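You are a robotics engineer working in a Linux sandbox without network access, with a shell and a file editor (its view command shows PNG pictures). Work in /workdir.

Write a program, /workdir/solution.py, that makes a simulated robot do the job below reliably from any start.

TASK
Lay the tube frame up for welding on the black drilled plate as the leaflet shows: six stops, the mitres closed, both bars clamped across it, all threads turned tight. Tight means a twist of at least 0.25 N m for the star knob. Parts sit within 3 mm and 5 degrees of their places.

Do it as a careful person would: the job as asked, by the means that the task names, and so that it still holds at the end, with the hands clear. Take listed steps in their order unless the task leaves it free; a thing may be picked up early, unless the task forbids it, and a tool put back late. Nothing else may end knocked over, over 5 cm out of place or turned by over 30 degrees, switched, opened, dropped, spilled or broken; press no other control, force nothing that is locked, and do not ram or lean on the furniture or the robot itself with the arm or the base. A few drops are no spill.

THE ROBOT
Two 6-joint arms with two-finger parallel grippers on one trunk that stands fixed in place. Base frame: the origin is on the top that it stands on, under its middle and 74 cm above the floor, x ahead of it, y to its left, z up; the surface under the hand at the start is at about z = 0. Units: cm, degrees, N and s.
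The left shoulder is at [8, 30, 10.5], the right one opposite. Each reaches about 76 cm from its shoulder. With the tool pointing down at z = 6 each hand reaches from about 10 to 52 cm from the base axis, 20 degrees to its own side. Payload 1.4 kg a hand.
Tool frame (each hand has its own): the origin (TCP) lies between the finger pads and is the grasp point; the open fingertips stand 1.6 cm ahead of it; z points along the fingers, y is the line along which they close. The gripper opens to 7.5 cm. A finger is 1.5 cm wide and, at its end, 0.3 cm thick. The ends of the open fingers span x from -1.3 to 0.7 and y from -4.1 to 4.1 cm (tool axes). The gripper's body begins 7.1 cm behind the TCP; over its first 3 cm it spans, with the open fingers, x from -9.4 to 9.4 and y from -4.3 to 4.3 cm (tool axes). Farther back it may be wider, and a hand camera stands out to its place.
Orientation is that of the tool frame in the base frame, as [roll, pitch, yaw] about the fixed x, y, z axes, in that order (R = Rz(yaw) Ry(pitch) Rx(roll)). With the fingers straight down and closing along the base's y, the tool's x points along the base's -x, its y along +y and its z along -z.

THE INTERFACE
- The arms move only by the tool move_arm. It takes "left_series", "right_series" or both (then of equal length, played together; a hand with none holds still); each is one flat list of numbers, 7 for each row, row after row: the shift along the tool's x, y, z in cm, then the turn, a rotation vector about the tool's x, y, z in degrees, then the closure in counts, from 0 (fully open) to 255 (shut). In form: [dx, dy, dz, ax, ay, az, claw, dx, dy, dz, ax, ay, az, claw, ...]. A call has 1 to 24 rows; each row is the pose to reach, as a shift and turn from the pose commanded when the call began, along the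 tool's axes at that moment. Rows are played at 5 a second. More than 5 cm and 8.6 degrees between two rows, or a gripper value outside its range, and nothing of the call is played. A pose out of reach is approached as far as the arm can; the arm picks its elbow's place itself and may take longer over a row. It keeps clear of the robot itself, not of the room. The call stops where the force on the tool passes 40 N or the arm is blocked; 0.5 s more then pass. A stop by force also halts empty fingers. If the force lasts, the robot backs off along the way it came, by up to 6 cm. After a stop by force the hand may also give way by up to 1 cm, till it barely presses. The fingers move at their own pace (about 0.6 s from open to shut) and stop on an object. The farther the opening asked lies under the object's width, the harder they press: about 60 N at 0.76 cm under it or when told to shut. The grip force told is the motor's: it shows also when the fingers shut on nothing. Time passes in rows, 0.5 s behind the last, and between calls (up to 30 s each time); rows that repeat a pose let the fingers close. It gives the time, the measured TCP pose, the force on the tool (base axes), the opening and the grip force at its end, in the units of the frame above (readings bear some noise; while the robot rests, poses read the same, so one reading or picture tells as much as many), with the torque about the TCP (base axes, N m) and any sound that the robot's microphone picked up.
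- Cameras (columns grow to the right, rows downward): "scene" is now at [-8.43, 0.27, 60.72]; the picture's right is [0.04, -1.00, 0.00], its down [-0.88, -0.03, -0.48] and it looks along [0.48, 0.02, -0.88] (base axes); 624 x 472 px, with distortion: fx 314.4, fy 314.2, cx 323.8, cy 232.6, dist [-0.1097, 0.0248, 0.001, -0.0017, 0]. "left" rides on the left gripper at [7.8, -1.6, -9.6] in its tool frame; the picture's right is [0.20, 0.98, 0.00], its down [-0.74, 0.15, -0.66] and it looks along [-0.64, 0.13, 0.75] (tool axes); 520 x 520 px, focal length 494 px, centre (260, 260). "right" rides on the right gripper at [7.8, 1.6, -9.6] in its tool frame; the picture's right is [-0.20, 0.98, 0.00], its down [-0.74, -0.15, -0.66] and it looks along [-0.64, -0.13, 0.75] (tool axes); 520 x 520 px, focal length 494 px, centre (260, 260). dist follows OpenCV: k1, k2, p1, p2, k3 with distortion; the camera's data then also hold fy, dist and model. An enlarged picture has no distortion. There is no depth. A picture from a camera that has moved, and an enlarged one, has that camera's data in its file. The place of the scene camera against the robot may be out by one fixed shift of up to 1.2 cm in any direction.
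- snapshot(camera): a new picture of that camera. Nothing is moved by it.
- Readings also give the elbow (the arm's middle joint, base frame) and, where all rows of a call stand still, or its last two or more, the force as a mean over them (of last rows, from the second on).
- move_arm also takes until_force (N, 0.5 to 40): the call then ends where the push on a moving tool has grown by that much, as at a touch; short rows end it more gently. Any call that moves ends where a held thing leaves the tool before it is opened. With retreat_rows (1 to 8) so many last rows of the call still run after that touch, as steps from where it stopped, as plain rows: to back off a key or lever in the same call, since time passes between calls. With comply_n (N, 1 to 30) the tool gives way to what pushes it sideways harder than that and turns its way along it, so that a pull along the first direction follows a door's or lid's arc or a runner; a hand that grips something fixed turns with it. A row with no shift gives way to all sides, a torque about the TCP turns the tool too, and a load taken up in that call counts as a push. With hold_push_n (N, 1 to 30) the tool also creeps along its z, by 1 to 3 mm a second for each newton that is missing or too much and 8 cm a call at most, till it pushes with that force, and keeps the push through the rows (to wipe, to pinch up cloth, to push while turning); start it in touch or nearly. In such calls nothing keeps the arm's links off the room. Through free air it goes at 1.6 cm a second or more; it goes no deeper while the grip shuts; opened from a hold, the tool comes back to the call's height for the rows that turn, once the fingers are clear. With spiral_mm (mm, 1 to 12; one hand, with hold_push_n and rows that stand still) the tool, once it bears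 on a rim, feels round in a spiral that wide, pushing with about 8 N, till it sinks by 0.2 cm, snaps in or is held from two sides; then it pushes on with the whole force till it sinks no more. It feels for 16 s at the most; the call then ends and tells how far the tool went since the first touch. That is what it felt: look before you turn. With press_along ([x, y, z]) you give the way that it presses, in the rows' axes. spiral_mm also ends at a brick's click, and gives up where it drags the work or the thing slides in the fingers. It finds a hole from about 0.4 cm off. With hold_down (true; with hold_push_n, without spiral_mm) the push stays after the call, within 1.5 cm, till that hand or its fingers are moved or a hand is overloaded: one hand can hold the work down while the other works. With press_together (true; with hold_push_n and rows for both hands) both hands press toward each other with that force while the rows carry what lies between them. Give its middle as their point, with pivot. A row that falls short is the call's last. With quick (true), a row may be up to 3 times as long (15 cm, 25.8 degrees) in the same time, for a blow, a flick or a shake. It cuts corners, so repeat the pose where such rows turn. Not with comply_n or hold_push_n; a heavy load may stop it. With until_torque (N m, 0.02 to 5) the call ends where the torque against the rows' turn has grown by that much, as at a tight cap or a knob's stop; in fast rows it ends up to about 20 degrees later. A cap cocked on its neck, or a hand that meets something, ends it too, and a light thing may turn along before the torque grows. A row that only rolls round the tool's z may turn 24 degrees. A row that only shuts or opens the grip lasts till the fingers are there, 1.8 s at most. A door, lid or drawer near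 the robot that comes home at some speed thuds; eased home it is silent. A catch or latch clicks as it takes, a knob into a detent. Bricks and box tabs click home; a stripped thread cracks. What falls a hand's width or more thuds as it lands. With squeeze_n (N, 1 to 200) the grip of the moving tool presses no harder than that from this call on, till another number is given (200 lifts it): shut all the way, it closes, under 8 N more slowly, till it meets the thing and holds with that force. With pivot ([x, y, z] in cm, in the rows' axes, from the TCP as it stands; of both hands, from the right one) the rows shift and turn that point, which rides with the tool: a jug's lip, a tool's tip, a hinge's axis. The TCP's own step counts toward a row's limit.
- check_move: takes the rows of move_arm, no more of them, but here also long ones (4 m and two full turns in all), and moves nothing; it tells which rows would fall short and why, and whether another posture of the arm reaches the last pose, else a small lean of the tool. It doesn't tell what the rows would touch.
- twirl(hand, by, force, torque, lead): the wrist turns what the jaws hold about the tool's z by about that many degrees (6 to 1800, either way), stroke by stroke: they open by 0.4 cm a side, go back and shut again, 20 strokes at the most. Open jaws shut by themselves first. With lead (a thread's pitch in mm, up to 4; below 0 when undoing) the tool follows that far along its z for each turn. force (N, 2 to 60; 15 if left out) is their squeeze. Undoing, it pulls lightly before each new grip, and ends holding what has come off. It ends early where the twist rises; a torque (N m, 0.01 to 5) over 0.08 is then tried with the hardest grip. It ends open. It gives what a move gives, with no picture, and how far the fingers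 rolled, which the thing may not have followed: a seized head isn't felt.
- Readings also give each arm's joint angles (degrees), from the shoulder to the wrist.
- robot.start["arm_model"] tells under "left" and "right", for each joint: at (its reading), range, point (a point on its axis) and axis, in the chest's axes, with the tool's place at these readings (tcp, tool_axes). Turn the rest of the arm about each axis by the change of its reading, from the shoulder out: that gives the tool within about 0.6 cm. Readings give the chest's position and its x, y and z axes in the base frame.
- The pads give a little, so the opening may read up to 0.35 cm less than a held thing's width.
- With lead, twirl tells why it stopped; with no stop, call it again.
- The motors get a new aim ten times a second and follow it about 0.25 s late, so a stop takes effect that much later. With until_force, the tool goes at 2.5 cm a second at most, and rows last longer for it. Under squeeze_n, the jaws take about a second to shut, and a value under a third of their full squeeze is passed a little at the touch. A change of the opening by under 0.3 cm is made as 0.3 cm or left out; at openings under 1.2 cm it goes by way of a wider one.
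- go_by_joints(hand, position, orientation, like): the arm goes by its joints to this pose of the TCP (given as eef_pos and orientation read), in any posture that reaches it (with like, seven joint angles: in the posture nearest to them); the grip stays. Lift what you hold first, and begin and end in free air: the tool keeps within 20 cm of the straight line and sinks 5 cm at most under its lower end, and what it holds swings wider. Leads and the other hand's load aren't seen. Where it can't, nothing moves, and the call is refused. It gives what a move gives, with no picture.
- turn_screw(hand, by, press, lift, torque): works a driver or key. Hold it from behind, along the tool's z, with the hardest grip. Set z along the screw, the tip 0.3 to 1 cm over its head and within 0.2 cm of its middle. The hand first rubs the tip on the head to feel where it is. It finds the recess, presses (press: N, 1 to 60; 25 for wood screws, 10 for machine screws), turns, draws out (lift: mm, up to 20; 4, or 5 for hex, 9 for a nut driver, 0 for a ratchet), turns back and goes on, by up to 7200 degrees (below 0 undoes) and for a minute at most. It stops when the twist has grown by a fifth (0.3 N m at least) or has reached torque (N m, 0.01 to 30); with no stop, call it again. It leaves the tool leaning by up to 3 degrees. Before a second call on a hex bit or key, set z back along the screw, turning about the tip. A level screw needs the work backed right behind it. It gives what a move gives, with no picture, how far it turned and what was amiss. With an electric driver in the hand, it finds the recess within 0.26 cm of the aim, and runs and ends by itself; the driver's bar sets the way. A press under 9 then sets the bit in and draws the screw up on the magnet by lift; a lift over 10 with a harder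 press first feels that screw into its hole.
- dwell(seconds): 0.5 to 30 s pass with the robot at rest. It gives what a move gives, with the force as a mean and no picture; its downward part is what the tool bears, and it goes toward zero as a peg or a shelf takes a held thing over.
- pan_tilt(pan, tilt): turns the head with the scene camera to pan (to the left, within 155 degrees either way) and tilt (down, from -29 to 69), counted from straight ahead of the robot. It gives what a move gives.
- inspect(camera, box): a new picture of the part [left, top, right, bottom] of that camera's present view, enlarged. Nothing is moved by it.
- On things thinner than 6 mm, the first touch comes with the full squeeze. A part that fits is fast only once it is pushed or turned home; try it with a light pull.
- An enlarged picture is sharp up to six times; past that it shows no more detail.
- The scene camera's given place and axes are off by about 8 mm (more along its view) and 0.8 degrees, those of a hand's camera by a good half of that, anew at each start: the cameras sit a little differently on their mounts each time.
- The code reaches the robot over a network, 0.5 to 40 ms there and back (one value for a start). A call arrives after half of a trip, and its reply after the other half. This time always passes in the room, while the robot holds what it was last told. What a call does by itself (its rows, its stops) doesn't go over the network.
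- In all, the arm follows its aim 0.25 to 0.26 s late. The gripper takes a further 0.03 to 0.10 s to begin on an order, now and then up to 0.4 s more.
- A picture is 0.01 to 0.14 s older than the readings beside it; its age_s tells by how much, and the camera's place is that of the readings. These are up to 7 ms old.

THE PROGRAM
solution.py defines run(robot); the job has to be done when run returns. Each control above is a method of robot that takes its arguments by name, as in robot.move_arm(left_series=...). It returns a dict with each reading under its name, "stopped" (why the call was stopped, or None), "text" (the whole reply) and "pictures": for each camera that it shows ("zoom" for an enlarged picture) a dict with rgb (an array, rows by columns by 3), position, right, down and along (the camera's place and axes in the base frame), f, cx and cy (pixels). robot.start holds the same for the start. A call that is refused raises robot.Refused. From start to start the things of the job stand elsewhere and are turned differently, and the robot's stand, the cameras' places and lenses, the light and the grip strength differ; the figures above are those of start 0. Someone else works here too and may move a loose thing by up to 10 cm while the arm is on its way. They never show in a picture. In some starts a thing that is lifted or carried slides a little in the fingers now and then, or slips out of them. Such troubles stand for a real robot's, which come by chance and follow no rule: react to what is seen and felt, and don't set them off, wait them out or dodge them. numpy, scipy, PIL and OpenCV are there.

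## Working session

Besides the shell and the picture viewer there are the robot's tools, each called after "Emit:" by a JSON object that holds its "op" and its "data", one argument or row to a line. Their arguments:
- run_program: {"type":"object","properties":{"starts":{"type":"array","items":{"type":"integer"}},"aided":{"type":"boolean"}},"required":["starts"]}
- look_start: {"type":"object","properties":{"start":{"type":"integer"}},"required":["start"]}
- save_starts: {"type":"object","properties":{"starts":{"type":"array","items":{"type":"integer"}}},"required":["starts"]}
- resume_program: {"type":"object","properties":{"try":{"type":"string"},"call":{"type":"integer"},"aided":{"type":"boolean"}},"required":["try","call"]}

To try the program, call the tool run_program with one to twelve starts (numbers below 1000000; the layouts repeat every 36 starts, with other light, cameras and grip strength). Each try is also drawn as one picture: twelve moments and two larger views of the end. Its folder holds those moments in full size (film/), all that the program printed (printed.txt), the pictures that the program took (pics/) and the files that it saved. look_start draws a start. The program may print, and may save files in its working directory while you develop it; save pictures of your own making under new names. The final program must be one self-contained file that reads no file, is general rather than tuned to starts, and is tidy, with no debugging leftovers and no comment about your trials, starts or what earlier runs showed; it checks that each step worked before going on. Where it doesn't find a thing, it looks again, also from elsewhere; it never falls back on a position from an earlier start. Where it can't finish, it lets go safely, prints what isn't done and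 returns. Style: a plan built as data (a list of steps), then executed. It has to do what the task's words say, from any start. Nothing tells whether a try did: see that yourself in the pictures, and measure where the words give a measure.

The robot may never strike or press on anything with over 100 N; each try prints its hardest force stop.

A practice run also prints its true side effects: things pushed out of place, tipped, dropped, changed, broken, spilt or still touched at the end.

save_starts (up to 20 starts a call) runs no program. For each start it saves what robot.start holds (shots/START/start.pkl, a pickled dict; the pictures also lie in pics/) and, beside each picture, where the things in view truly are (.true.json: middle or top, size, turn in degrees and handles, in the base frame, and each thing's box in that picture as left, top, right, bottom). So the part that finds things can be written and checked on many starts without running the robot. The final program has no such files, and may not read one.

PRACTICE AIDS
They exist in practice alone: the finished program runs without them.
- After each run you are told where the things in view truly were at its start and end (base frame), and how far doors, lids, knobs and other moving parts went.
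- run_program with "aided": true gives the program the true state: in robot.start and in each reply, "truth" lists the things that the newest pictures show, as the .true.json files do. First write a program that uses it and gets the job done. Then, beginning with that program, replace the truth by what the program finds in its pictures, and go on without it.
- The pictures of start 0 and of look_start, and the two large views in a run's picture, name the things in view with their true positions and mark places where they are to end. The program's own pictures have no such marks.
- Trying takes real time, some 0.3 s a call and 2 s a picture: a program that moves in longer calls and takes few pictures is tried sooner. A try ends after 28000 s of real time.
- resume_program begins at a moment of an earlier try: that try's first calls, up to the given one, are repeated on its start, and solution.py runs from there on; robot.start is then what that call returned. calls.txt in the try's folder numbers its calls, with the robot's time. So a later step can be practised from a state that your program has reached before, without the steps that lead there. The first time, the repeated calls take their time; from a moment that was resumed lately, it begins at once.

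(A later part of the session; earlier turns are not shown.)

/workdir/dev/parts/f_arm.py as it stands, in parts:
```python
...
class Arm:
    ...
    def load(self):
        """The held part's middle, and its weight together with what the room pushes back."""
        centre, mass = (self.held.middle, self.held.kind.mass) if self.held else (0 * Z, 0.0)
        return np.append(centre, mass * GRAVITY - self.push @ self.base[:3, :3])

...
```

```bash
cd /workdir/dev; cat parts/d_shapes.py parts/e_find.py; cat fb.py
```

```text
# ---------------------------------------------------------------- the parts
# A part's frame has its origin under its middle; tubes and bars run along x, a tube's long side faces -y.


class Kind:
    """A shape made of outlines stacked along z, with the colour that gives it away."""

    def __init__(self, name, outlines, tiers, mass, likeness, coloured, marked=()):
        self.name, self.mass, self.likeness = name, mass, likeness
        outlines = np.array(outlines, float)
        self.size = np.ptp(outlines, axis=(0, 1))
        self.middle = Z * self.size[2] / 2
        self.oblong = self.size[0] > 1.3 * self.size[1]
        self.tiers = [solid(outlines[first:last + 1]) for first, last in tiers]
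        following = np.roll(outlines, -1, 1)
        faces = unit(np.cross(following[:-1] - outlines[:-1], outlines[1:] - outlines[:-1]))
        faces = np.concatenate([[0 * faces[0] - Z], faces, [0 * faces[0] + Z]])
        edges, paint = [], []
        for level, corner in np.ndindex(outlines.shape[:2]):
            start = outlines[level, corner]
            lines = [(following[level, corner], faces[level, corner], faces[level + 1, corner], level in marked)]
            if level + 1 < len(outlines):
                lines.append((outlines[level + 1, corner], faces[level + 1, corner - 1], faces[level + 1, corner], False))
            for end, one, other, always in lines:
                count = int(np.clip(round(norm(end - start) / 0.3), 1, 32))
                edges += [[*start + (end - start) * (k + 0.5) / count, *unit(end - start), *one, *other, always]
                          for k in range(count)]
            if level + 1 in coloured:
                other = outlines[level + 1, corner] if level + 1 < len(outlines) else start * (0.95, 0, 1)
                along = following[level, corner] - start
                count = max(1, round(norm(along) / 0.8))
                paint += [[*(start + other) / 2 + along * (k + 0.5) / count, *faces[level + 1, corner]] for k in range(count)]
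        self.edges, self.paint = np.array(edges), np.array(paint)
        self.skin = self.edges[np.unique((self.edges[:, :3] / 0.8).round(), axis=0, return_index=True)[1], :3]

    def outline(self, eye):
        """Points and directions of the edges that show from the eye, in the part's frame."""
        sight = unit(eye - self.edges[:, :3])
        one, other = ((sight * self.edges[:, k:k + 3]).sum(1) for k in (6, 9))
        shown = (one * other < 0) | (self.edges[:, 12] > 0) & (np.maximum(one, other) > 0.05)
        edges = self.edges[shown & (np.abs((sight * self.edges[:, 3:6]).sum(1)) < 0.97)]
        edges = edges[~screened(self.tiers, edges[:, :3], eye, -0.08)]
        return edges[:, :3], edges[:, 3:6]

    def painted(self, eye):
        """Points of the telling colour that face the eye."""
        return self.paint[(unit(eye - self.paint[:, :3]) * self.paint[:, 3:]).sum(1) > 0.25, :3]


def tints(colours, table):
    """Logarithms of red over green, green over blue and brightness, each against the table's."""
    red, green, blue = np.moveaxis(np.log((colours + 4) / (table + 4)), -1, 0)
    return red - green, green - blue, (red + green + blue) / 3


def red_likeness(colours, table):
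    warm, yellow, _ = tints(colours, table)
    return ramp(warm, 0.15, 0.55) * ramp(yellow - 0.4 * warm, 0.1, -0.1)


def orange_likeness(colours, table):
    warm, yellow, _ = tints(colours, table)
    return ramp(warm, 0.1, 0.25) * ramp(yellow - 0.1 * warm, -0.2, -0.05)


def black_likeness(colours, table):
    warm, yellow, light = tints(colours, table)
    return ramp(light, -0.35, -0.8) * ramp(np.abs(warm + yellow + 0.3), 0.6, 0.35)


def steel_likeness(colours, table):
    warm, yellow, light = tints(colours, table)
    grey = ramp(warm + yellow, -0.04, -0.13) * ramp(warm + yellow, -0.7, -0.55) * ramp(light, -0.85, -0.6)
    return np.maximum(grey, ramp(reduce(np.minimum, np.moveaxis(colours, -1, 0)), 215, 235))


def blue_likeness(colours, table):
    warm, yellow, _ = tints(colours, table)
    return ramp(warm + yellow, -0.55, -0.75)


def tube_outlines(length):
    half = length / 2
    return [[(-half, -1.25, z), (half, -1.25, z), (half - 2.5, 1.25, z), (2.5 - half, 1.25, z)] for z in (0, 2.5)]


def box_outlines(length, width, height):
    return [[(x * length / 2, y * width / 2, z) for x, y in ((-1, -1), (1, -1), (1, 1), (-1, 1))] for z in (0, height)]


def knob_outlines():
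    lobes = np.cos(7 * np.arange(56) * 2 * np.pi / 56)[:, None]
    return [ring(radius, z, 56) * (1 + depth * lobes * (1, 1, 0))
            for radius, depth, z in ((1.05, 0, 0), (1.05, 0, 1.5), (1.84, 0.085, 1.55), (1.84, 0.085, 2.75), (1.6, 0.085, 3))]


PIN_SHANK = 2.2
PIN_PROFILE = ((0.66, 0), (0.78, 0.12), (0.78, 2.18), (1.2, 2.2), (1.2, 4.2), (1.2, 4.8), (1.2, 5.15), (0.95, 5.4))
PIN = Kind("stop pin", [ring(radius, z, 28) for radius, z in PIN_PROFILE], ((0, 2), (3, 7)), 0.14,
           red_likeness, coloured=(5,), marked=(4, 5, 7))
LONG_TUBE = Kind("long tube", tube_outlines(27.4), ((0, 1),), 0.37, steel_likeness, (2,), (1,))
SHORT_TUBE = Kind("short tube", tube_outlines(17.4), ((0, 1),), 0.22, steel_likeness, (2,), (1,))
BAR = Kind("clamp bar", box_outlines(16.8, 2.6, 1.4), ((0, 1),), 0.2, orange_likeness, (2,), (1,))
BLOCK = Kind("blue block", box_outlines(15, 9.4, 2.7), ((0, 1),), 0, blue_likeness, (2,), (1,))
KNOB = Kind("star knob", knob_outlines(), ((0, 1), (2, 4)), 0.03, black_likeness, coloured=(5,))
BAR_HOLE = ring(0.55, 1.4, 24)
BAR.edges = np.vstack([BAR.edges, np.hstack([BAR_HOLE, unit(np.cross(Z, BAR_HOLE)), np.tile([*Z, *Z, 1], (24, 1))])])
KIT = {PIN: 6, LONG_TUBE: 2, SHORT_TUBE: 2, BAR: 2, KNOB: 2}


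@dataclass(eq=False)
class Part:
    kind: Kind
    frame: np.ndarray
    support: float = 0.0
    colour: float = 0.0
    seen: float = 0.0
    ends: float = 1.0

    @property
    def middle(self):
        return apply(self.frame, self.kind.middle)

    @property
    def solids(self):
        return [moved(tier, self.frame) for tier in self.kind.tiers]

    @property
    def tilt(self):
        return angle_between(self.frame[:3, 2], Z)

    @property
    def merit(self):
        return self.support * min(1.0, self.colour + 0.2) * self.seen ** 0.2 * (0.5 + 0.5 * self.ends)


def visible_edges(part, view):
    """Edge points that the view should show (in the part's frame), their pixels and normals, and their share of all."""
    points, directions = part.kind.outline(apply(inverse(part.frame), view.frame[:3, 3]))
    shown = view.shows(apply(part.frame, points))
    pixels, ahead = (view.project(apply(part.frame, points[shown] + step * directions[shown])) for step in (0, 0.01))
    return points[shown], pixels, unit(ahead - pixels)[:, ::-1] * (1, -1), shown.mean()


def visible_paint(part, view):
    points = apply(part.frame, part.kind.painted(apply(inverse(part.frame), view.frame[:3, 3])))
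    return view.project(points[view.shows(points)])


def judge(part, views):
    """Notes how much of the part is in view, and how well its edges, its ends and its colour bear it out."""
    hits, places, colours, shares = [], [], [], []
    for view in views:
        points, pixels, normals, share = visible_edges(part, view)
        shares.append(share)
        if len(pixels) > 8:
            scale = view.scale_at(part.middle)
            offset, found = find_edges(view.shade, pixels, normals, 2.0 + scale / 20, 0, 0.012)
            hits += list(found & (np.abs(offset) < 0.7 + scale / 24))
            places += list(np.where(np.abs(points[:, 1]) < 1.2, points[:, 0], 0))
            paint = visible_paint(part, view)
            colours += list(view.likeness(part.kind.likeness, paint)) if len(paint) else []
    part.support, part.colour, part.seen = np.mean(hits or 0), (sum(colours) + 0.25) / (len(colours) + 0.5), max(shares)
    if part.kind.oblong:
        ends = [np.array(hits)[sign * np.array(places) > 3] for sign in (-1, 1)]
        part.ends = np.mean([end.mean() if len(end) > 3 else 0.5 for end in ends])
    return part


def slide_part(part, view, window, normal=Z):
    """The part shifted, by up to window and square to normal, to where its edges and colour show best."""
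    _, pixels, normals, _ = visible_edges(part, view)
    paint = visible_paint(part, view)
    if len(pixels) < 10:
        return part
    scale = view.scale_at(part.middle)
    stride = max(1.0, scale / 12)
    steps = np.arange(-math.ceil(window * scale / stride), math.ceil(window * scale / stride) + 1) * stride
    shifts = np.stack(np.meshgrid(steps, steps), -1).reshape(-1, 2)
    keep = np.linspace(0, len(pixels) - 1, min(len(pixels), 70)).astype(int)
    spots, across = pixels[keep, None] + shifts, normals[keep, None] * stride * 0.8
    change = reduce(np.maximum, cv2.split(cv2.absdiff(sample(view.shade, spots + across), sample(view.shade, spots - across))))
    score = (change / (change + 0.1)).mean(0) - 0.03 * (shifts ** 2).sum(1) / steps[-1] ** 2
    if len(paint):
        score += 0.4 * view.likeness(part.kind.likeness, paint[::len(paint) // 16 + 1, None] + shifts).mean(0)
    top = apply(part.frame, Z * part.kind.size[2] * 0.8)
    eye, ray = view.frame[:3, 3], view.rays(view.project(top) + shifts[score.argmax()])
    return Part(part.kind, shifted(part.frame, eye + ray * ((top - eye) @ normal) / (ray @ normal) - top))


def fit_part(part, views, spread, pivot=None, reaches=(0.3, 0.15, 0.08)):
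    """The part moved so that its edges fit; spread tells how far it may shift and turn in the pivot's axes."""
    pivot = pose(part.frame[:3, 3]) if pivot is None else pivot
    step = np.zeros(6)
    for reach in reaches:
        trial, found = Part(part.kind, nudge_about(pivot, step) @ part.frame), []
        for view in views:
            points, pixels, normals, _ = visible_edges(trial, view)
            if len(points) > 8:
                offset, good = find_edges(view.shade, pixels, normals, max(2.0, reach * view.scale_at(trial.middle)), 0, 0.01)
                found.append((view, points[good], (pixels + normals * offset[:, None])[good], normals[good]))
        if not found:
            break

        def residual(value):
            frame = nudge_about(pivot, value) @ part.frame
            return np.concatenate([((view.project(apply(frame, points)) - target) * normals).sum(1)
                                   for view, points, target, normals in found])

        step, _ = solve(residual, step, spread, 0.3 + 4 * reach, 3)
    return judge(Part(part.kind, nudge_about(pivot, step) @ part.frame), views)


# ---------------------------------------------------------------- finding things

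ZONE_LOW, ZONE_HIGH = np.array([-42.0, -63.0]), np.array([40.0, 63.0])
LEAFLET_HALF = 21.1
LEAFLET_RISE = np.array([13.6, 0.0, 26.4])


def peaks_of(score, floor, apart, most):
    """Cells of the highest scores over floor, some way apart."""
    top = (score > floor) & (score >= cv2.dilate(score, np.ones((2 * apart + 1,) * 2, np.uint8)))
    cells = np.argwhere(top)
    return cells[np.argsort(-score[top])[:most]]


def on_plate(points, margin=0.0):
    return (np.abs(np.asarray(points)[..., :2]) < PLATE_HALF + margin).all(-1)


def flat_guesses(kind, view, level):
    """Poses where a patch of the size and colour of the kind's top lies at that level."""
    density = 2.5
    low, high = (ZONE_LOW, ZONE_HIGH) if level == 0 else (-PLATE_HALF - 8, PLATE_HALF + 8)
    grid = level_grid(low, high, level + kind.size[2], density)
    shown = view.shows(grid.reshape(-1, 3)).reshape(grid.shape[:2])
    colour = view.likeness(steel_likeness if kind is PIN else kind.likeness, view.project(grid)) * shown
    layers = np.dstack([colour, shown]).astype(np.float32)
    along, across = kind.size[0] / 2 - 0.4, kind.size[1] / 2 - 0.3
    cells = level_grid((-along - across - 2,) * 2, (along + across + 2,) * 2, 0, density)
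    cells -= cells[len(cells) // 2, len(cells) // 2]
    best, turned = np.zeros(shown.shape, np.float32), np.zeros(shown.shape)
    for yaw in np.arange(0, 180, 3.0) if kind.oblong else [0.0]:
        local = np.abs(cells @ turn(Z * yaw))
        outside = np.maximum(local[..., 0] - along, local[..., 1] - across)
        inner, outer = (cv2.filter2D(layers, -1, (zone / zone.sum()).astype(np.float32))
                        for zone in (outside < 0, (outside > 0.7) & (outside < 1.6)))
        score = inner[..., 0] / np.maximum(inner[..., 1], 0.6) - 0.7 * (outer[..., 0] + 0.1) / (outer[..., 1] + 0.1)
        turned[score > best] = yaw
        best = np.maximum(best, score)
    spins = (0, 17, 34) if kind is KNOB else (0, 180) if kind in (LONG_TUBE, SHORT_TUBE) else (0,)
    return [flat_pose(*grid[tuple(cell)][:2], level, turned[tuple(cell)] + spin)
            for cell in peaks_of(best, 0.2, 3, 16) if on_plate(grid[tuple(cell)]) == (level > 0) for spin in spins]


def red_spots(view):
    """Pixels of the red patches that could be a pin's ring."""
    red = in_batches(lambda rows: red_likeness(rows, view.table.mean((0, 1))).astype(np.float32), view.colour, 100)
    red = cv2.GaussianBlur(red, (0, 0), 1.0)
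    _, _, stats, middles = cv2.connectedComponentsWithStats(cv2.dilate((red > 0.25).astype(np.uint8), np.ones((3, 3))))
    middles, areas = middles[1:], stats[1:, cv2.CC_STAT_AREA]
    points = view.on_level(middles, 4.5)
    scales = np.array([view.scale_at(point) for point in points])
    inside = ((points[:, :2] > ZONE_LOW) & (points[:, :2] < ZONE_HIGH)).all(1)
    return middles[inside & (areas > 0.12 * scales ** 2) & (areas < 7 * scales ** 2) & view.shows(points)]


def stands(pin):
    """Whether a pin at the height of the holes is in one."""
    return abs(pin.frame[2, 3] - PLATE_TOP + PIN_SHANK) > 1 or np.linalg.norm((HOLES - pin.frame[:3, 3])[:, :2], axis=1).min() < 0.35


def pin_at(pixel, view):
    """The pin, standing, leaning or lying, that best explains a red patch."""
    levels = [0.0] + [PLATE_TOP, PLATE_TOP - PIN_SHANK] * bool(on_plate(view.on_level(pixel, PLATE_TOP + 2), 2))

    def attempt(level, tilt, toward):
        rotation = turn(Z * toward) @ turn(Y * tilt)
        foot = level + (1.2 if tilt == 90 else 0.7 * math.sin(math.radians(tilt)))
        band = view.on_level(pixel, foot + 4.5 * rotation[2, 2])
        part = slide_part(Part(PIN, pose(band - 4.5 * rotation[:, 2], rotation)), view, 1.5)
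        swing = (0.1, 0.1, 0.1) if tilt == 0 else (0.1, 0.1, 12) if tilt == 90 else (12, 12, 0.1)
        return fit_part(part, [view], (0.5, 0.5, 0.05, *swing), pose(part.middle) if tilt == 90 else None)

    best = max(filter(stands, (attempt(level, 0, 0) for level in levels)), key=lambda part: part.merit)
    if best.support < 0.75:
        others = [attempt(level, tilt, toward) for level in levels[:2] for tilt, count in ((20, 8), (45, 8), (90, 18))
                  for toward in np.arange(count) * 360 / count]
        best = max([best] + others, key=lambda part: part.merit - 0.07 * (part.tilt > 3))
    return best


def overlap(first, second):
    """Whether two parts would take up the same room."""
    core = apply(first.frame, first.kind.middle + np.outer(np.linspace(-0.3, 0.3, 7), first.kind.size * (1, 0, 0)))
    return distance_to(second.solids, core).min() < 0.3


def clash(first, second, view):
    """Whether two parts would take up the same room, or are one part seen at two distances."""
    tops = [view.project(apply(part.frame, 1.7 * part.kind.middle)) for part in (first, second)]
    twins = first.kind is second.kind and norm(tops[0] - tops[1]) < view.scale_at(first.middle)
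    return twins or overlap(first, second) or overlap(second, first)


def part_at(kind, frame, view):
    """The part of this kind, lying flat, that fits best near a guessed frame."""
    part = Part(kind, frame)
    for window, reaches in ((1.6, (0.45, 0.3)), (2.4 * kind.oblong, (0.3, 0.15, 0.08))):
        part = slide_part(part, view, window) if window else part
        part = fit_part(part, [view], (0.5, 0.5, 0.03, 0.1, 0.1, 12), reaches=reaches)
    return part


def surest(found, known, view):
    """The best of all that clash, the surest first."""
    kept = []
    for part in sorted(found, key=lambda part: -part.merit):
        if not any(clash(part, other, view) for other in [*known, *kept]):
            kept.append(part)
    return kept


def find_parts(view, kinds, known):
    """Parts of these kinds that the view shows besides the known ones."""
    found = []
    if PIN in kinds:
        taken = [view.project(apply(part.frame, 4.5 * Z)) for part in known if part.kind is PIN]
        found += [pin_at(pixel, view) for pixel in red_spots(view)
                  if all(norm(pixel - other) > 1.5 * view.scale_at(view.on_level(pixel, 4.5)) for other in taken)]
    found += [part_at(kind, frame, view) for kind in kinds for level in (0.0, PLATE_TOP) for frame in flat_guesses(kind, view, level)
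              if not any(overlap(Part(kind, frame), part) for part in known)]
    found += [part_at(part.kind, part.frame @ hinge(2, spin), view) for part in surest(found, known, view)
              if part.kind.oblong and part.merit < 0.65 and part.colour > 0.6 for spin in (-8, -4, 4, 8)]
    return [part for part in surest(found, known, view)
            if part.merit > (0.3 if part.kind in (BAR, BLOCK) and part.colour > 0.85 else 0.6 if part.kind is KNOB else 0.45)]


def find_leaflet(view):
    """Solid of the leaflet's stand, from where its lower corners part from the table."""
    rise = unit(LEAFLET_RISE)
    border = [(Y * y, -rise) for y in np.linspace(-20, 20, 15)]
    border += [(Y * sign * LEAFLET_HALF + rise * up, Y * sign) for sign in (-1, 1) for up in np.linspace(0.7, 9, 8)]
    inner, outer = (np.array([point + way * step for point, way in border]) for step in (-0.4, 0.4))
    places = level_grid((12, -16), (28, 16), 0, 2.5).reshape(-1, 1, 3)
    best = (-1.0, None)
    for yaw in np.arange(-24, 24.1, 1.5):
        paper, beside = (view.likeness(steel_likeness, view.project(places + points @ turn(Z * -yaw))) for points in (inner, outer))
        score = (paper * (1 - beside)).mean(1)
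        if score.max() > best[0]:
            best = (score.max(), flat_pose(*places[score.argmax(), 0], yaw))
    stand = slab((-0.3, 19.5), (-LEAFLET_HALF - 0.3, LEAFLET_HALF + 0.3), (0, 27), (LEAFLET_RISE[0] - 0.3, 19.5))
    return moved(solid(stand), best[1])


def plate_solids():
    return [solid(slab((-12.5, 12.5), (-17.5, 17.5), (0, PLATE_TOP))), solid(slab((-1.6, 1.6), (-20, 20), (0, 1.0))),
            *(moved(post(0.5, PLATE_TOP, STUD_TOP), pose((*stud, 0))) for stud in STUDS)]


def stand_solids(base):
    """The plates under the arms, and the head's foot and mast."""
    pieces = [slab((-4, 4), (-10, 10), (0, 0.5)) + arm_foot(side) for side in SIDES]
    pieces += [[ring(5.5, 0, 12), ring(4.2, 9, 12)], [ring(2.8, 8, 12), ring(2.8, 55, 12) - 14 * X]]
    return [moved(solid(corners), base) for corners in pieces]


def base_from(view):
    """The robot's base frame in the plate's, from a scene view whose camera has been fitted."""
    yaw = heading((view.frame @ inverse(view.told))[:, 0])
    return flat_pose(*(view.frame[:3, 3] - turn(Z * yaw) @ view.told[:3, 3])[:2], 0, yaw)
import sys,re,ast; sys.path.insert(0,'/workdir/dev')
from ck import *
from pano import pano
import io,contextlib,time
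NAME={'stop p':PIN,'long m':LONG_TUBE,'short ':SHORT_TUBE,'orange':BAR,'star k':KNOB}
def run_of(s): return sorted(glob.glob(f'/workdir/runs/0[23][0189]_start{s}'))[-1].split('/')[-1]
def first_ck(r):
    ns=sorted(int(f.split('_')[-1][:-4]) for f in glob.glob(f'/workdir/runs/{r}/ck_*.pkl')); return ck(r,ns[0])
def truth(r):
    T=[ast.literal_eval(l.split('truth ',1)[1]) for l in open(f'/workdir/runs/{r}/trace.txt') if '] truth ' in l][:2]; out=[]
    for t in T[0]+T[1]:
        if t[0] in NAME and t[1:4] not in [o[1:4] for o in out]: out.append(t)
    for cam in ('scene','left','right'):
        f=f"/workdir/shots/{r.split('start')[1]}/pics/000_{cam}.true.json"
        for x in json.load(open(f))['things'] if glob.glob(f) else []:
            t=(x['name'][:6],*x['centre'],x['yaw'],x.get('tilt'))
            if t[0] in NAME and t[1:4] not in [o[1:4] for o in out]: out.append(t)
    return out
def view_of(r,b):
    v=View.__new__(View); v.__dict__.update(pickle.load(open(f'/workdir/dev/b/v{r.split("start")[1]}.pkl','rb')))
    for k in ('table','colour','grey','shade'): v.__dict__.pop(k,None)
    return v
def report(s,b,T):
    left=list(b.loose); out=f'{s}: n={len(T)} '; errs=[]
    for t in T:
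        c=[p for p in left if p.kind is NAME[t[0]] and norm(apply(inverse(b.base),p.middle)-t[1:4])<2]
        if not c: out+=f' MISS{t}'; continue
        p=c[0]; left.remove(p); errs.append(norm(apply(inverse(b.base),p.middle)-t[1:4]))
        if t[5] or p.tilt>3 or p.merit<0.6: out+=f' [{t[0]} {t[1:3]} tilt {t[5]}/{p.tilt:.0f} m{p.merit:.2f}]'
    for p in left:
        if p.kind is not BLOCK: out+=f' EXTRA({p.kind.name},{apply(inverse(b.base),p.middle).round(1)},{p.merit:.2f})'
    if not any(p.kind is BLOCK for p in b.loose): out+=' NOBLOCK'
    print(out,f'err {max(errs):.2f}',flush=True)
if __name__=='__main__':
    redo=sys.argv[1]=='redo'
    for s in (map(int,sys.argv[2:]) if sys.argv[2:] else range(36)):
        r=run_of(s); b=first_ck(r); b.dice=np.random.default_rng(0)
        b.loose=[]; b.placed={}; b.phantoms=[]; b.failures=[]; b.carry=None; b.tight=set()
        for a in b.arms.values(): a.q=a.parked.copy()
        t0=time.time(); v=view_of(r,b); b.take_stock(v); print(f'{time.time()-t0:.0f}s',end=' ')
        report(s,b,truth(r)); objs={id(v):k for k,v in vars(lib).items() if isinstance(v,(Kind,type)) and getattr(v,'__module__',None)=='lib'}; objs[id(b.robot)]='robot'
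        class P(pickle.Pickler):
            def persistent_id(s,o): return objs.get(id(o))
        b.head.wide.__dict__={k:v for k,v in b.head.wide.__dict__.items() if k not in ('colour','grey','shade')}
        P(open(f'/workdir/dev/b/{s}.pkl','wb')).dump(b)
```

```bash
cd /workdir/runs; grep -h "TEXT" 03[3-5]_*/trace.txt | sed 's/^\[[0-9]*\] //' | sed 's/[0-9.]\+/N/g' | sort | uniq -c | sort -rn | head -30 | cut -c1-420; ls; cat /workdir/dev/ed.py
```

```text
    287 TEXT move_arm ['stops so far: N']
    197 TEXT check_move ['every row is in reach']
     49 TEXT check_move ["right hand would fall short: row N (row N: the arm would meet the robot's body; short by N cm and N degrees; no clear posture reaches the last pose from here)"]
     19 TEXT check_move ['left hand would fall short: row N (row N: joint N at its end (N is at the shoulder); short by N cm and N degrees; no clear posture reaches the last pose from here)']
     17 TEXT check_move ['right hand would fall short: row N (row N: joint N at its end (N is at the shoulder); short by N cm and N degrees; no clear posture reaches the last pose from here)']
     16 TEXT check_move ["right hand would fall short: row N (row N: the arm would meet the robot's body; short by N cm and N degrees; no clear posture reaches the last pose from here; it does with the tool turned by [-N, N, N] degrees about the base axes)"]
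     15 TEXT check_move ['left hand would fall short: row N (row N: the arm would meet the other arm; short by N cm and N degrees; no clear posture reaches the last pose from here)']
     15 TEXT check_move ['left hand would fall short: row N (row N: joint N at its end (N is at the shoulder); short by N cm and N degrees; no clear posture reaches the last pose from here; it does with the tool turned by [-N, N, -N] degrees about the base axes)']
     15 TEXT check_move ['left hand would fall short: row N (row N: joint N at its end (N is at the shoulder); short by N cm and N degrees; another posture of the arm reaches the last pose)']
     11 TEXT check_move ["right hand would fall short: row N (row N: the arm would meet the robot's body; short by N cm and N degrees; no clear posture reaches the last pose from here; it does with the tool turned by [N, N, N] degrees about the base axes)"]
     10 TEXT move_arm ["right hand out of reach, approached as far as the arm can: row N (row N: the arm would meet the robot's body; short by N cm and N degrees)"]
     10 TEXT check_move ['left hand would fall short: row N (row N: the arm would meet the other arm; short by N cm and N degrees; no clear posture reaches the last pose from here; it does with the tool turned by [-N, N, -N] degrees about the base axes)']
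      5 TEXT check_move ["right hand would fall short: row N (row N: the arm would meet the robot's body; short by N cm and N degrees; no clear posture reaches the last pose from here; it does with the tool turned by [-N, N, -N] degrees about the base axes)"]
      5 TEXT check_move ["right hand would fall short: row N (row N: the arm would meet the robot's body; short by N cm and N degrees; another posture of the arm reaches the last pose)"]
      4 TEXT check_move ['right hand would fall short: row N (row N: joint N at its end (N is at the shoulder); short by N cm and N degrees; no clear posture reaches the last pose from here; it does with the tool turned by [-N, N, N] degrees about the base axes)']
      4 TEXT check_move ["left hand would fall short: row N (row N: the arm would meet the robot's body; short by N cm and N degrees; no clear posture reaches the last pose from here)"]
      2 TEXT check_move ["right hand would fall short: row N, N (row N: the arm would meet the robot's body; short by N cm and N degrees; no clear posture reaches the last pose from here; it does with the tool turned by [N, N, N] degrees about the base axes)"]
      2 TEXT check_move ["right hand would fall short: row N, N (row N: the arm would meet the robot's body; short by N cm and N degrees; no clear posture reaches the last pose from here; it does with the tool turned by [-N, N, -N] degrees about the base axes)"]
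      2 TEXT check_move ["left hand would fall short: row N (row N: the arm would meet the robot's body; short by N cm and N degrees; no clear posture reaches the last pose from here; it does with the tool turned by [-N, N, -N] degrees about the base axes)"]
      1 TEXT move_arm ['stops so far: N', 'stopped in row N (left hand): the arm was blocked (hand on something outside); the commanded pose is now the measured one']
      1 TEXT move_arm ['stopped in row N (right hand): the held thing left the tool; the commanded pose is now the measured one']
      1 TEXT move_arm ['stopped in row N (left hand): the held thing left the tool; the commanded pose is now the measured one']
      1 TEXT move_arm ["right hand out of reach, approached as far as the arm can: row N (row N: the arm can't take that pose from this posture; short by N cm and N degrees)"]
      1 TEXT go_by_joints ['stops so far: N']
      1 TEXT check_move ['right hand would fall short: row N (row N: joint N at its end (N is at the shoulder); short by N cm and N degrees; no clear posture reaches the last pose from here; it does with the tool turned by [N, N, N] degrees about the base axes)']
      1 TEXT check_move ['right hand would fall short: row N (row N: joint N at its end (N is at the shoulder); short by N cm and N degrees; no clear posture reaches the last pose from here; it does with the tool turned by [-N, N, -N] degrees about the base axes)']
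      1 TEXT check_move ['right hand would fall short: row N (row N: joint N at its end (N is at the shoulder); short by N cm and N degrees; another posture of the arm reaches the last pose)']
      1 TEXT check_move ['left hand would fall short: row N (row N: the arm would meet the other arm; short by N cm and N degrees; no clear posture reaches the last pose from here; it does with the tool turned by [N, N, -N] degrees about the base axes)']
      1 TEXT check_move ['left hand would fall short: row N (row N: joint N at its end (N is at the shoulder); short by N cm and N degrees; no clear posture reaches the last pose from here; it does with the tool turned by [N, N, -N] degrees about the base axes)']
      1 TEXT check_move ['left hand would fall short: row N (row N: joint N at its end (N is at the shoulder); short by N cm and N degrees; no clear posture reaches the last pose from here; it does with the tool turned by [-N, -N, N] degrees about the base axes)']
001_start0
003_start0
004_start2
004_start8
005_start10
005_start15
005_start3
006_start2
007_start2
010_start13
011_start0
011_start14
011_start15
011_start17
011_start9
012_start0
013_start0
014_start0
015_start0
016_start0
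017_start0
018_start0
019_start0
020_start0
021_start0
022_start0
023_start0
024_start0
025_start0
026_start0
027_start0
028_start0
028_start1
028_start10
028_start14
028_start2
028_start3
028_start4
028_start5
028_start6
028_start7
028_start8
028_start9
029_start11
029_start12
029_start13
029_start15
029_start16
029_start17
029_start18
029_start19
029_start3
030_start20
030_start21
030_start22
030_start23
030_start24
030_start25
030_start26
030_start27
031_start28
031_start29
031_start30
031_start31
031_start32
031_start33
031_start34
031_start35
032_start25
033_start25
033_start3
034_start12
034_start17
034_start18
034_start24
034_start25
034_start28
034_start3
034_start30
034_start31
035_start0
035_start12
035_start15
035_start22
035_start24
035_start25
def sub(path,old,new,cnt=1):
    path='/workdir/dev/'+path; s=open(path).read(); assert s.count(old)>=1,(path,old[:60]); open(path,'w').write(s.replace(old,new) if cnt==0 else s.replace(old,new,cnt))
def cut(path,a,b,new):
    path='/workdir/dev/'+path; s=open(path).read(); i=s.index(a); j=s.index(b,i) if b else len(s); open(path,'w').write(s[:i]+new+s[j:])
```

```bash
cd /workdir/runs; grep -n -B3 -A3 "TEXT move_arm.*out of reach" 03[3-4]_*/trace.txt | grep -v "stops so far" | cut -c1-300 | head -70; grep -h "truth" 034_start3/trace.txt | head -1 | cut -c1-1200; ls 034_start3
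```

```text
034_start25/trace.txt-90-[196] down [0.05 0.03 0.04] [2.2, -3.3, 4.6]
034_start25/trace.txt-91-[200] measure stop p m0.91 s0.95 c0.90 v0.80 #29 [ 0.04  0.02  0.1  -0.14  0.03  0.  ]
034_start25/trace.txt-92-[200] carry stop pin right 3 27.09 [-20.81  -2.51   0.  ] [10.  10.   2.3] [ -5. -18. 141.  72.   4.  32.] [  5.  25.  88.  64.  12. -94.] 5.00
034_start25/trace.txt:93:[202] TEXT move_arm ["right hand out of reach, approached as far as the arm can: row 23 (row 23: the arm would meet the robot's body; short by 0.8 cm and 5.0 degrees)"]
034_start25/trace.txt-94-[203] refind stop p m0.84 s0.89 c0.74 v1.00 #30 [-0.13 -0.04  0.14]
034_start25/trace.txt-95-[205] TEXT check_move ["right hand would fall short: row 1, 2, 3 (row 1: the arm would meet the robot's body; short by 2.9 cm and 7.0 degrees; no clear posture reaches the last pose from here; it does with the tool turned by [5.0, 14.0, 0.0] degrees about the base axes)"]
034_start25/trace.txt-96-[205] carry stop pin right 3 27.38 [-20.94  -2.55   0.15] [10.  10.   2.3] [-20. -18. 141.  73.  -5. -31.] [  5.  25.  88.  64.  12. -94.] 5.00
034_start25/trace.txt:97:[208] TEXT move_arm ["right hand out of reach, approached as far as the arm can: row 7 (row 7: the arm would meet the robot's body; short by 0.9 cm and 6.0 degrees)"]
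034_start25/trace.txt-98-[209] refind stop p m0.94 s0.94 c0.85 v1.00 #31 [0.03 0.09 0.05]
034_start25/trace.txt-99-[211] TEXT check_move ["right hand would fall short: row 1, 2, 3 (row 1: the arm would meet the robot's body; short by 2.5 cm and 8.0 degrees; no clear posture reaches the last pose from here; it does with the tool turned by [-9.0, 12.0, 3.0] degrees about the base axes)"]
034_start25/trace.txt-100-[211] carry stop pin left None 37.80 [-20.91  -2.47   0.19] [-5.  15.   2.3] [-79.  58.  39.  52.  -7. 104.] [ -72.   45.   54.   73.   11. -107.] 5.60
--
034_start3/trace.txt-89-[189] down [-0.02 -0.02  0.02] [-1.6, -0.2, 2.4]
034_start3/trace.txt-90-[193] measure stop p m0.83 s0.88 c0.97 v0.76 #30 [ 0.02 -0.01  0.13  0.09 -0.1   0.  ]
034_start3/trace.txt-91-[193] carry stop pin right None 63.95 [-17.21 -23.53   1.2 ] [-32.32  21.04   1.2 ] [-52. -20. 150.  62.   8. -32.] [ 89.  21. 104.  24.  11.  21.] 7.40
034_start3/trace.txt:92:[196] TEXT move_arm ["right hand out of reach, approached as far as the arm can: row 7 (row 7: the arm would meet the robot's body; short by 0.5 cm and 5.0 degrees)"]
034_start3/trace.txt-93-[196] SETBACK the right arm was stopped: out of reach
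034_start3/trace.txt:94:[200] TEXT move_arm ["right hand out of reach, approached as far as the arm can: row 1 (row 1: the arm would meet the robot's body; short by 0.5 cm and 0.0 degrees)"]
034_start3/trace.txt-95-[200] SETBACK the right arm was stopped: out of reach
034_start3/trace.txt:96:[203] TEXT move_arm ["right hand out of reach, approached as far as the arm can: row 1 (row 1: the arm would meet the robot's body; short by 1.1 cm and 1.0 degrees)"]
034_start3/trace.txt-97-[203] SETBACK the right arm was stopped: out of reach
034_start3/trace.txt:98:[206] TEXT move_arm ["right hand out of reach, approached as far as the arm can: row 1 (row 1: the arm would meet the robot's body; short by 1.3 cm and 1.0 degrees)"]
034_start3/trace.txt-99-[206] SETBACK the right arm was stopped: out of reach
034_start3/trace.txt-100-[225] head stop p m0.86 s0.92 c0.98 v0.70 #31 [-0.02  0.02  0.01 -0.24 -0.29  0.  ]
034_start3/trace.txt-101-[226] head stop p m0.88 s0.92 c0.97 v0.79 #32 [-0.05 -0.02  0.16 -0.05 -0.64  0.  ]
--
034_start3/trace.txt-107-[229] truth [('stop p', 34.5, 6.0, 5.0, -4.0, 0), ('stop p', 24.5, 1.0, 5.0, -17.0, 0), ('stop p', 34.5, -24.0, 5.0, -73.0, 0), ('stop p', 44.5, -19.0, 5.0, 62.0, 0), ('stop p', 24.5, -19.0, 5.0, -61.0, 0), ('stop p', 14.6, -32.6, 1.2, 92.0, 90), ('long m', 37.0, 14.5, 1.3, 
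034_start3/trace.txt-108-[229] STEP 4 set the six stops 448.10 458.80
034_start3/trace.txt-109-[229] carry stop pin right None 79.93 [-17.21 -23.51   1.2 ] [-32.32  21.04   1.2 ] [-52. -20. 150.  62.   8. -32.] [ 89.  21. 104.  24.  11.  21.] 7.40
034_start3/trace.txt:110:[232] TEXT move_arm ["right hand out of reach, approached as far as the arm can: row 8 (row 8: the arm would meet the robot's body; short by 1.5 cm and 2.0 degrees)"]
034_start3/trace.txt-111-[232] SETBACK the right arm was stopped: out of reach
034_start3/trace.txt-112-[251] head stop p m0.86 s0.92 c0.98 v0.71 #37 [-0.03  0.    0.01 -0.39 -0.23  0.  ]
034_start3/trace.txt-113-[252] head stop p m0.88 s0.93 c0.97 v0.75 #38 [-0.05 -0.02  0.16 -0.07 -0.63  0.  ]
--
034_start3/trace.txt-119-[255] truth [('stop p', 34.5, 6.0, 5.0, -4.0, 0), ('stop p', 24.5, 1.0, 5.0, -17.0, 0), ('stop p', 34.5, -24.0, 5.0, -73.0, 0), ('stop p', 44.5, -19.0, 5.0, 62.0, 0), ('stop p', 24.5, -19.0, 5.0, -61.0, 0), ('stop p', 14.6, -32.6, 1.2, 92.0, 90), ('long m', 37.0, 14.5, 1.3, 
034_start3/trace.txt-120-[255] STEP 4 set the six stops 494.60 504.70
034_start3/trace.txt-121-[255] carry stop pin right None 95.99 [-17.22 -23.52   1.2 ] [-32.32  21.04   1.2 ] [-52. -20. 150.  62.   8. -32.] [ 89.  21. 104.  24.  11.  21.] 7.40
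034_start3/trace.txt:122:[258] TEXT move_arm ["right hand out of reach, approached as far as the arm can: row 8 (row 8: the arm would meet the robot's body; short by 1.6 cm and 2.0 degrees)"]
034_start3/trace.txt-123-[258] SETBACK the right arm was stopped: out of reach
034_start3/trace.txt-124-[277] head stop p m0.85 s0.91 c0.98 v0.72 #43 [-0.03  0.    0.01 -0.41 -0.22  0.  ]
034_start3/trace.txt-125-[278] head stop p m0.87 s0.92 c0.97 v0.76 #44 [-0.05 -0.02  0.16 -0.04 -0.61  0.  ]
--
034_start3/trace.txt-131-[281] truth [('stop p', 34.5, 6.0, 5.0, -4.0, 0), ('stop p', 24.5, 1.0, 5.0, -17.0, 0), ('stop p', 34.5, -24.0, 5.0, -73.0, 0), ('stop p', 44.5, -19.0, 5.0, 62.0, 0), ('stop p', 24.5, -19.0, 5.0, -61.0, 0), ('stop p', 14.6, -32.6, 1.2, 92.0, 90), ('long m', 37.0, 14.5, 1.3, 
034_start3/trace.txt-132-[281] STEP 4 set the six stops 541.30 551.40
034_start3/trace.txt-133-[281] carry stop pin right None 111.92 [-17.22 -23.52   1.2 ] [-32.32  21.04   1.2 ] [-52. -20. 150.  62.   8. -32.] [ 89.  21. 104.  24.  11.  21.] 7.40
034_start3/trace.txt:134:[284] TEXT move_arm ["right hand out of reach, approached as far as the arm can: row 8 (row 8: the arm would meet the robot's body; short by 1.4 cm and 2.0 degrees)"]
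034_start3/trace.txt-135-[284] SETBACK the right arm was stopped: out of reach
034_start3/trace.txt-136-[303] head stop p m0.86 s0.92 c0.98 v0.71 #49 [-0.02  0.01  0.   -0.26 -0.27  0.  ]
034_start3/trace.txt-137-[304] head stop p m0.86 s0.91 c0.97 v0.75 #50 [-0.05 -0.02  0.15 -0.06 -0.6   0.  ]
--
034_start3/trace.txt-143-[307] truth [('stop p', 34.5, 6.0, 5.0, -4.0, 0), ('stop p', 24.5, 1.0, 5.0, -17.0, 0), ('stop p', 34.5, -24.0, 5.0, -73.0, 0), ('stop p', 44.5, -19.0, 5.0, 62.0, 0), ('stop p', 24.5, -19.0, 5.0, -61.0, 0), ('stop p', 14.6, -32.6, 1.2, 92.0, 90), ('long m', 37.0, 14.5, 1.3, 
034_start3/trace.txt-144-[307] STEP 4 set the six stops 587.60 597.70
034_start3/trace.txt-145-[307] carry stop pin right None 128.00 [-17.22 -23.52   1.2 ] [-32.32  21.04   1.2 ] [-52. -20. 150.  62.   8. -32.] [ 89.  21. 104.  24.  11.  21.] 7.40
034_start3/trace.txt:146:[310] TEXT move_arm ["right hand out of reach, approached as far as the arm can: row 8 (row 8: the arm would meet the robot's body; short by 1.4 cm and 2.0 degrees)"]
034_start3/trace.txt-147-[310] SETBACK the right arm was stopped: out of reach
--
034_start30/trace.txt-407-[686] down [ 0.11  0.03 -0.07] [1.4, 1.3, 0.0]
034_start30/trace.txt-408-[691] measure clamp  m0.72 s0.89 c0.95 v0.36 #190 #191 [-0.02 -0.02 -0.01 -0.05  0.03 -0.16]
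034_start30/trace.txt-409-[691] carry clamp bar right 1 11.01 [ -9.66 -49.07  -0.03] [-0.  5.  7.] [-37.  19. 116.  66.   9. -23.] [ 70.  50.  46.  71. -23. 109.] 4.60
034_start30/trace.txt:410:[692] TEXT move_arm ["right hand out of reach, approached as far as the arm can: row 1 (row 1: the arm can't take that pose from this posture; short by 0.0 cm and 4.0 degrees)"]
034_start30/trace.txt-411-[695] refind clamp  m0.85 s1.00 c0.92 v0.87 #192 [-0.01 -0.04 -0.06]
034_start30/trace.txt-412-[696] TEXT check_move ['every row is in reach']
034_start30/trace.txt-413-[699] refind clamp  m0.76 s0.97 c0.86 v0.82 #193 [ 0.02 -0.04  0.09]
[12] truth [('stop p', 15.4, -18.9, 2.7, 11.0, 0), ('stop p', 30.6, -48.3, 2.7, -16.0, 0), ('stop p', 18.4, -9.8, 2.7, -12.0, 0), ('stop p', 26.2, -28.6, 2.7, -148.0, 0), ('stop p', 48.5, -41.1, 2.7, -135.0, 0), ('stop p', 14.6, -32.6, 1.2, 92.0, 90), ('long m', 37.0, 14.5, 1.3, -3.0, 0), ('long m', 32.9, 19.8, 1.3, -3.0, 0), ('short ', 38.1, 27.2, 1.3, 6.0, 0), ('short ', 32.3, 37.2, 1.3, 162.0, 0), ('orange', 42.6, -58.5, 0.7, 94.0, 0), ('orange', 16.8, -47.1, 0.7, -143.0, 0), ('star k', 28.0, -61.1, 1.5, -27.0, 0), ('star k', 37.1, -46.8, 1.5, -131.0, 0)]
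calls.txt
ck_118.pkl
ck_138.pkl
ck_166.pkl
ck_193.pkl
ck_229.pkl
ck_255.pkl
ck_281.pkl
ck_30.pkl
ck_307.pkl
ck_53.pkl
ck_77.pkl
ck_98.pkl
cks.txt
film
film.png
lags.pkl
pics
printed.txt
solution.py
tr
trace.txt
```

```bash
cd /workdir/runs; ls 034_start3/tr | head -80 | tr '\n' ' '; ls 034_start3/film; python3 - <<'E'
import cv2
im=cv2.imread('/workdir/runs/034_start3/tr/'+sorted(f for f in __import__('os').listdir('/workdir/runs/034_start3/tr') if f.startswith('pano'))[1]); print(im.shape)
cv2.imwrite('/tmp/m.png',cv2.resize(im,None,fx=0.6,fy=0.6,interpolation=cv2.INTER_AREA))
E
```

```text
003.jpg 004.jpg 005.jpg 006.jpg 007.jpg 008.jpg 009.jpg 010.jpg 011.jpg 012.jpg 013.jpg 014.jpg 015.jpg 016.jpg 017.jpg 018.jpg 019.jpg 020.jpg 021.jpg 022.jpg 023.jpg 024.jpg 025.jpg 026.jpg 027.jpg 028.jpg 029.jpg 030.jpg 031.jpg 032.jpg 033.jpg 034.jpg 035.jpg 037.jpg 038.jpg 039.jpg 040.jpg 041.jpg 043.jpg 044.jpg 045.jpg 046.jpg 047.jpg 049.jpg 050.jpg 051.jpg 052.jpg 053.jpg pano001.jpg pano002.jpg pano036.jpg pano042.jpg pano048.jpg pano054.jpg 00_0s.png
01_36s.png
02_86s.png
03_106s.png
04_141s.png
05_170s.png
06_224s.png
07_273s.png
08_348s.png
09_411s.png
10_533s.png
11_647s.png
(1414, 2079, 3)
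```

View /tmp/m.png

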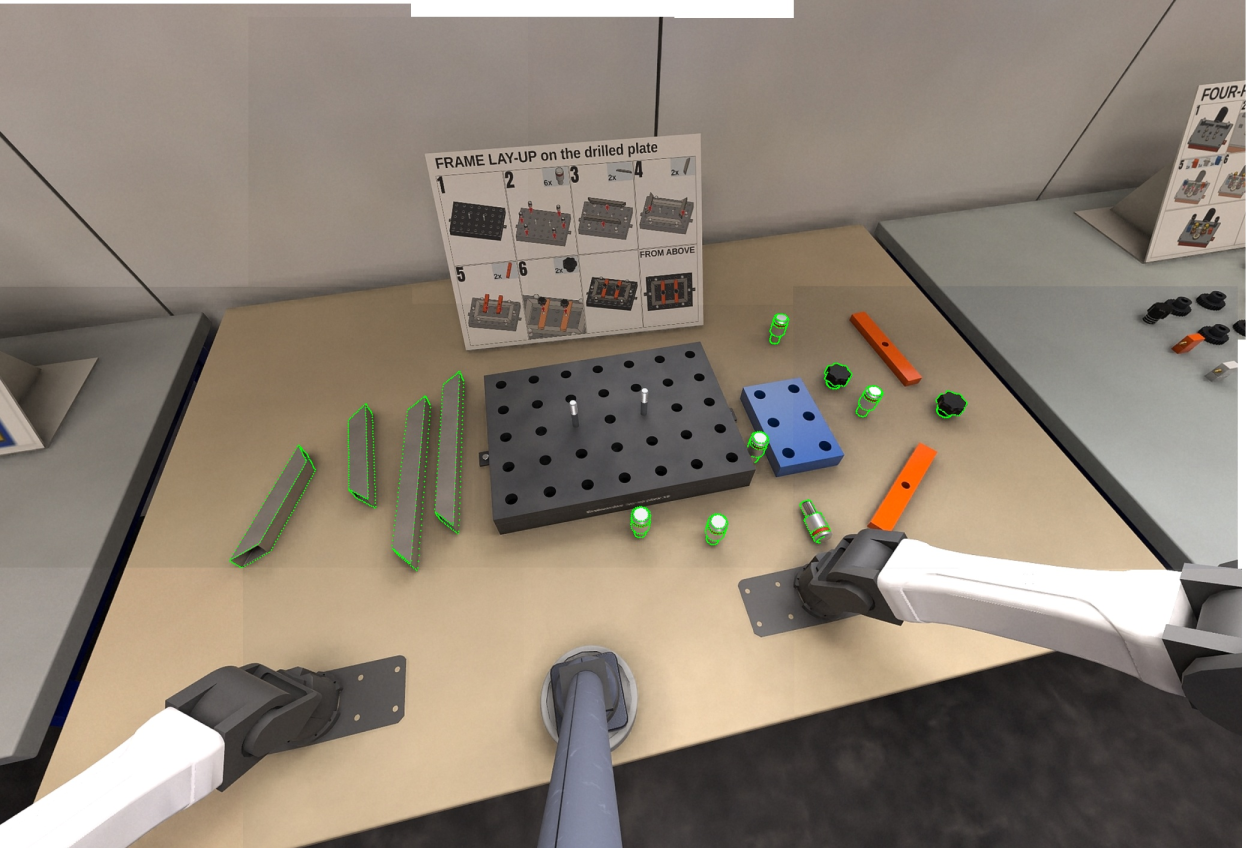

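```bash
cd /workdir/runs; tail -5 034_start17/trace.txt | cut -c1-1500; cat 034_start17/printed.txt | tail; python3 -c "
import json;d=json.load(open('/workdir/shots/17/pics/000_scene.true.json'));print(d.keys());[print(t) for t in d['things'][:5]]"; cat /workdir/dev/ck.py /workdir/dev/lib.py; head -c 1500 034_start17/calls.txt
```

```text
[871] search right [ 2.   64.07  0.  ] {'star knob': 1}
[873] search right [-11.41  15.75   0.  ] {'star knob': 1}
[876] search right [  3.66 -26.25   0.  ] {'star knob': 1}
[881] search left [42.22 59.01  0.  ] {'star knob': 1}
[881] SETBACK no star knob is found that can be gripped
While trying to lay the bars across: a pose is out of the right arm's reach
While trying to lay the bars across: a pose is out of the right arm's reach
While trying to lay the bars across: a pose is out of the right arm's reach
While trying to start the star knobs: no star knob is found that can be gripped
While trying to start the star knobs: no star knob is found that can be gripped
While trying to start the star knobs: no star knob is found that can be gripped
Not done: start the star knobs.
Not done: skip.
Not done: check the work.
2558s cpu 188 [('insp', 162, 259, 0), ('go_b', 2, 12, 0), ('move', 529, 1747, 6034), ('snap', 171, 242, 0), ('chec', 19, 5, 57)]
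dict_keys(['time_s', 'things'])
{'name': 'stop pin', 'centre': [42.9, -38.1, 1.2], 'size': [2.4, 2.4, 5.4], 'yaw': -84.0, 'tilt': 90, 'foot_top_z': [-0.5, 2.8], 'box': [413, 170, 425, 189]}
{'name': 'stop pin', 'centre': [15.4, -8.7, 2.7], 'size': [2.4, 2.4, 5.4], 'yaw': 60.0, 'tilt': 0, 'foot_top_z': [0.0, 5.4], 'box': [325, 300, 338, 320]}
{'name': 'stop pin', 'centre': [18.3, -21.5, 2.7], 'size': [2.4, 2.4, 5.4], 'yaw': 23.0, 'tilt': 0, 'foot_top_z': [0.0, 5.4], 'box': [384, 270, 399, 290]}
{'name': 'stop pin', 'centre': [31.7, -38.7, 2.7], 'size': [2.4, 2.4, 5.4], 'yaw': -106.0, 'tilt': 0, 'foot_top_z': [0.0, 5.4], 'box': [436, 199, 450, 220]}
{'name': 'stop pin', 'centre': [48.3, -34.8, 2.7], 'size': [2.4, 2.4, 5.4], 'yaw': -155.0, 'tilt': 0, 'foot_top_z': [0.0, 5.4], 'box': [393, 152, 404, 163]}
from lib import *
import lib,sys
sys.modules.setdefault('__main__')
class _R:
    class Refused(Exception): pass
    n=0
def trace(*a): pass
def checkpoint(*a): pass
lib.trace=trace; lib.checkpoint=checkpoint
def ck(run,n=None):
    d=sorted(glob.glob(f'/workdir/runs/{run}*'))[-1] if not glob.glob(f'/workdir/runs/{run}') else f'/workdir/runs/{run}'
    ns=sorted(int(f.split('_')[-1][:-4]) for f in glob.glob(d+'/ck_*.pkl')); n=max(x for x in ns if n is None or x<=n)
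    objs={k:v for k,v in vars(lib).items()}; objs['robot']=_R()
    class U(pickle.Unpickler):
        def persistent_load(s,k): return objs[k]
    return U(open(f'{d}/ck_{n}.pkl','rb')).load()
def bench(s):
    objs={k:v for k,v in vars(lib).items()}; objs['robot']=_R()
    class U(pickle.Unpickler):
        def persistent_load(s,k): return objs[k]
    return U(open(f'/workdir/dev/b/{s}.pkl','rb')).load()
import glob
for _f in sorted(glob.glob('/workdir/dev/parts/*.py')):
    exec(compile(open(_f).read(),_f,'exec'))
from util import *
1 0.2 s inspect
2 0.2 s inspect
3 0.3 s inspect
4 0.3 s inspect
5 0.4 s inspect
6 0.4 s inspect
7 0.5 s inspect
8 0.5 s inspect
9 0.6 s inspect
10 0.6 s inspect
11 0.7 s inspect
12 0.7 s inspect
13 24.5 s go_by_joints
14 30.0 s move_arm
15 34.9 s move_arm
16 35.7 s go_by_joints
17 41.0 s move_arm
18 45.8 s move_arm
19 45.8 s inspect
20 45.9 s inspect
21 45.9 s inspect
22 46.0 s inspect
23 46.0 s inspect
24 46.1 s inspect
25 46.1 s inspect
26 46.2 s inspect
27 46.2 s inspect
28 46.3 s inspect
29 46.3 s inspect
30 46.4 s inspect
31 73.9 s move_arm
32 77.5 s move_arm
33 82.8 s move_arm
34 84.1 s move_arm
35 84.1 s snapshot
36 90.2 s move_arm
37 91.2 s move_arm
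38 91.2 s snapshot
39 93.8 s move_arm
40 93.9 s snapshot
41 98.1 s move_arm
42 98.2 s snapshot
43 101.9 s move_arm
44 101.9 s snapshot
45 105.4 s move_arm
46 105.4 s snapshot
47 111.6 s move_arm
48 113.6 s move_arm
49 113.6 s snapshot
50 117.8 s move_arm
51 117.8 s snapshot
52 121.7 s move_arm
53 121.7 s snapshot
54 127.8 s move_arm
55 133.2 s move_arm
56 136.1 s move_arm
57 141.8 s move_arm
58 147.2 s move_arm
59 149.5 s move_arm
60 149.5 s snapshot
61 155.1 s move_arm
62 155.1 s snapshot
63 158.5 s move_arm
64 162.0 s move_arm
65 162.0 s snapshot
66 165.3 s move_arm
67 165.3 s snapshot
68 171.3 s move_arm
69 172.1 s move_arm
70 172.1 s snapshot
71 175.3 s move_arm
72 175.3 s snapshot
73 180.5 s move_arm
74 180.6 s snapshot
75 186.6 s move_arm
76 187.4 s move_arm
77 187.4 s snapshot
78 192.6 s move_arm
79 192.6 s snapshot
```

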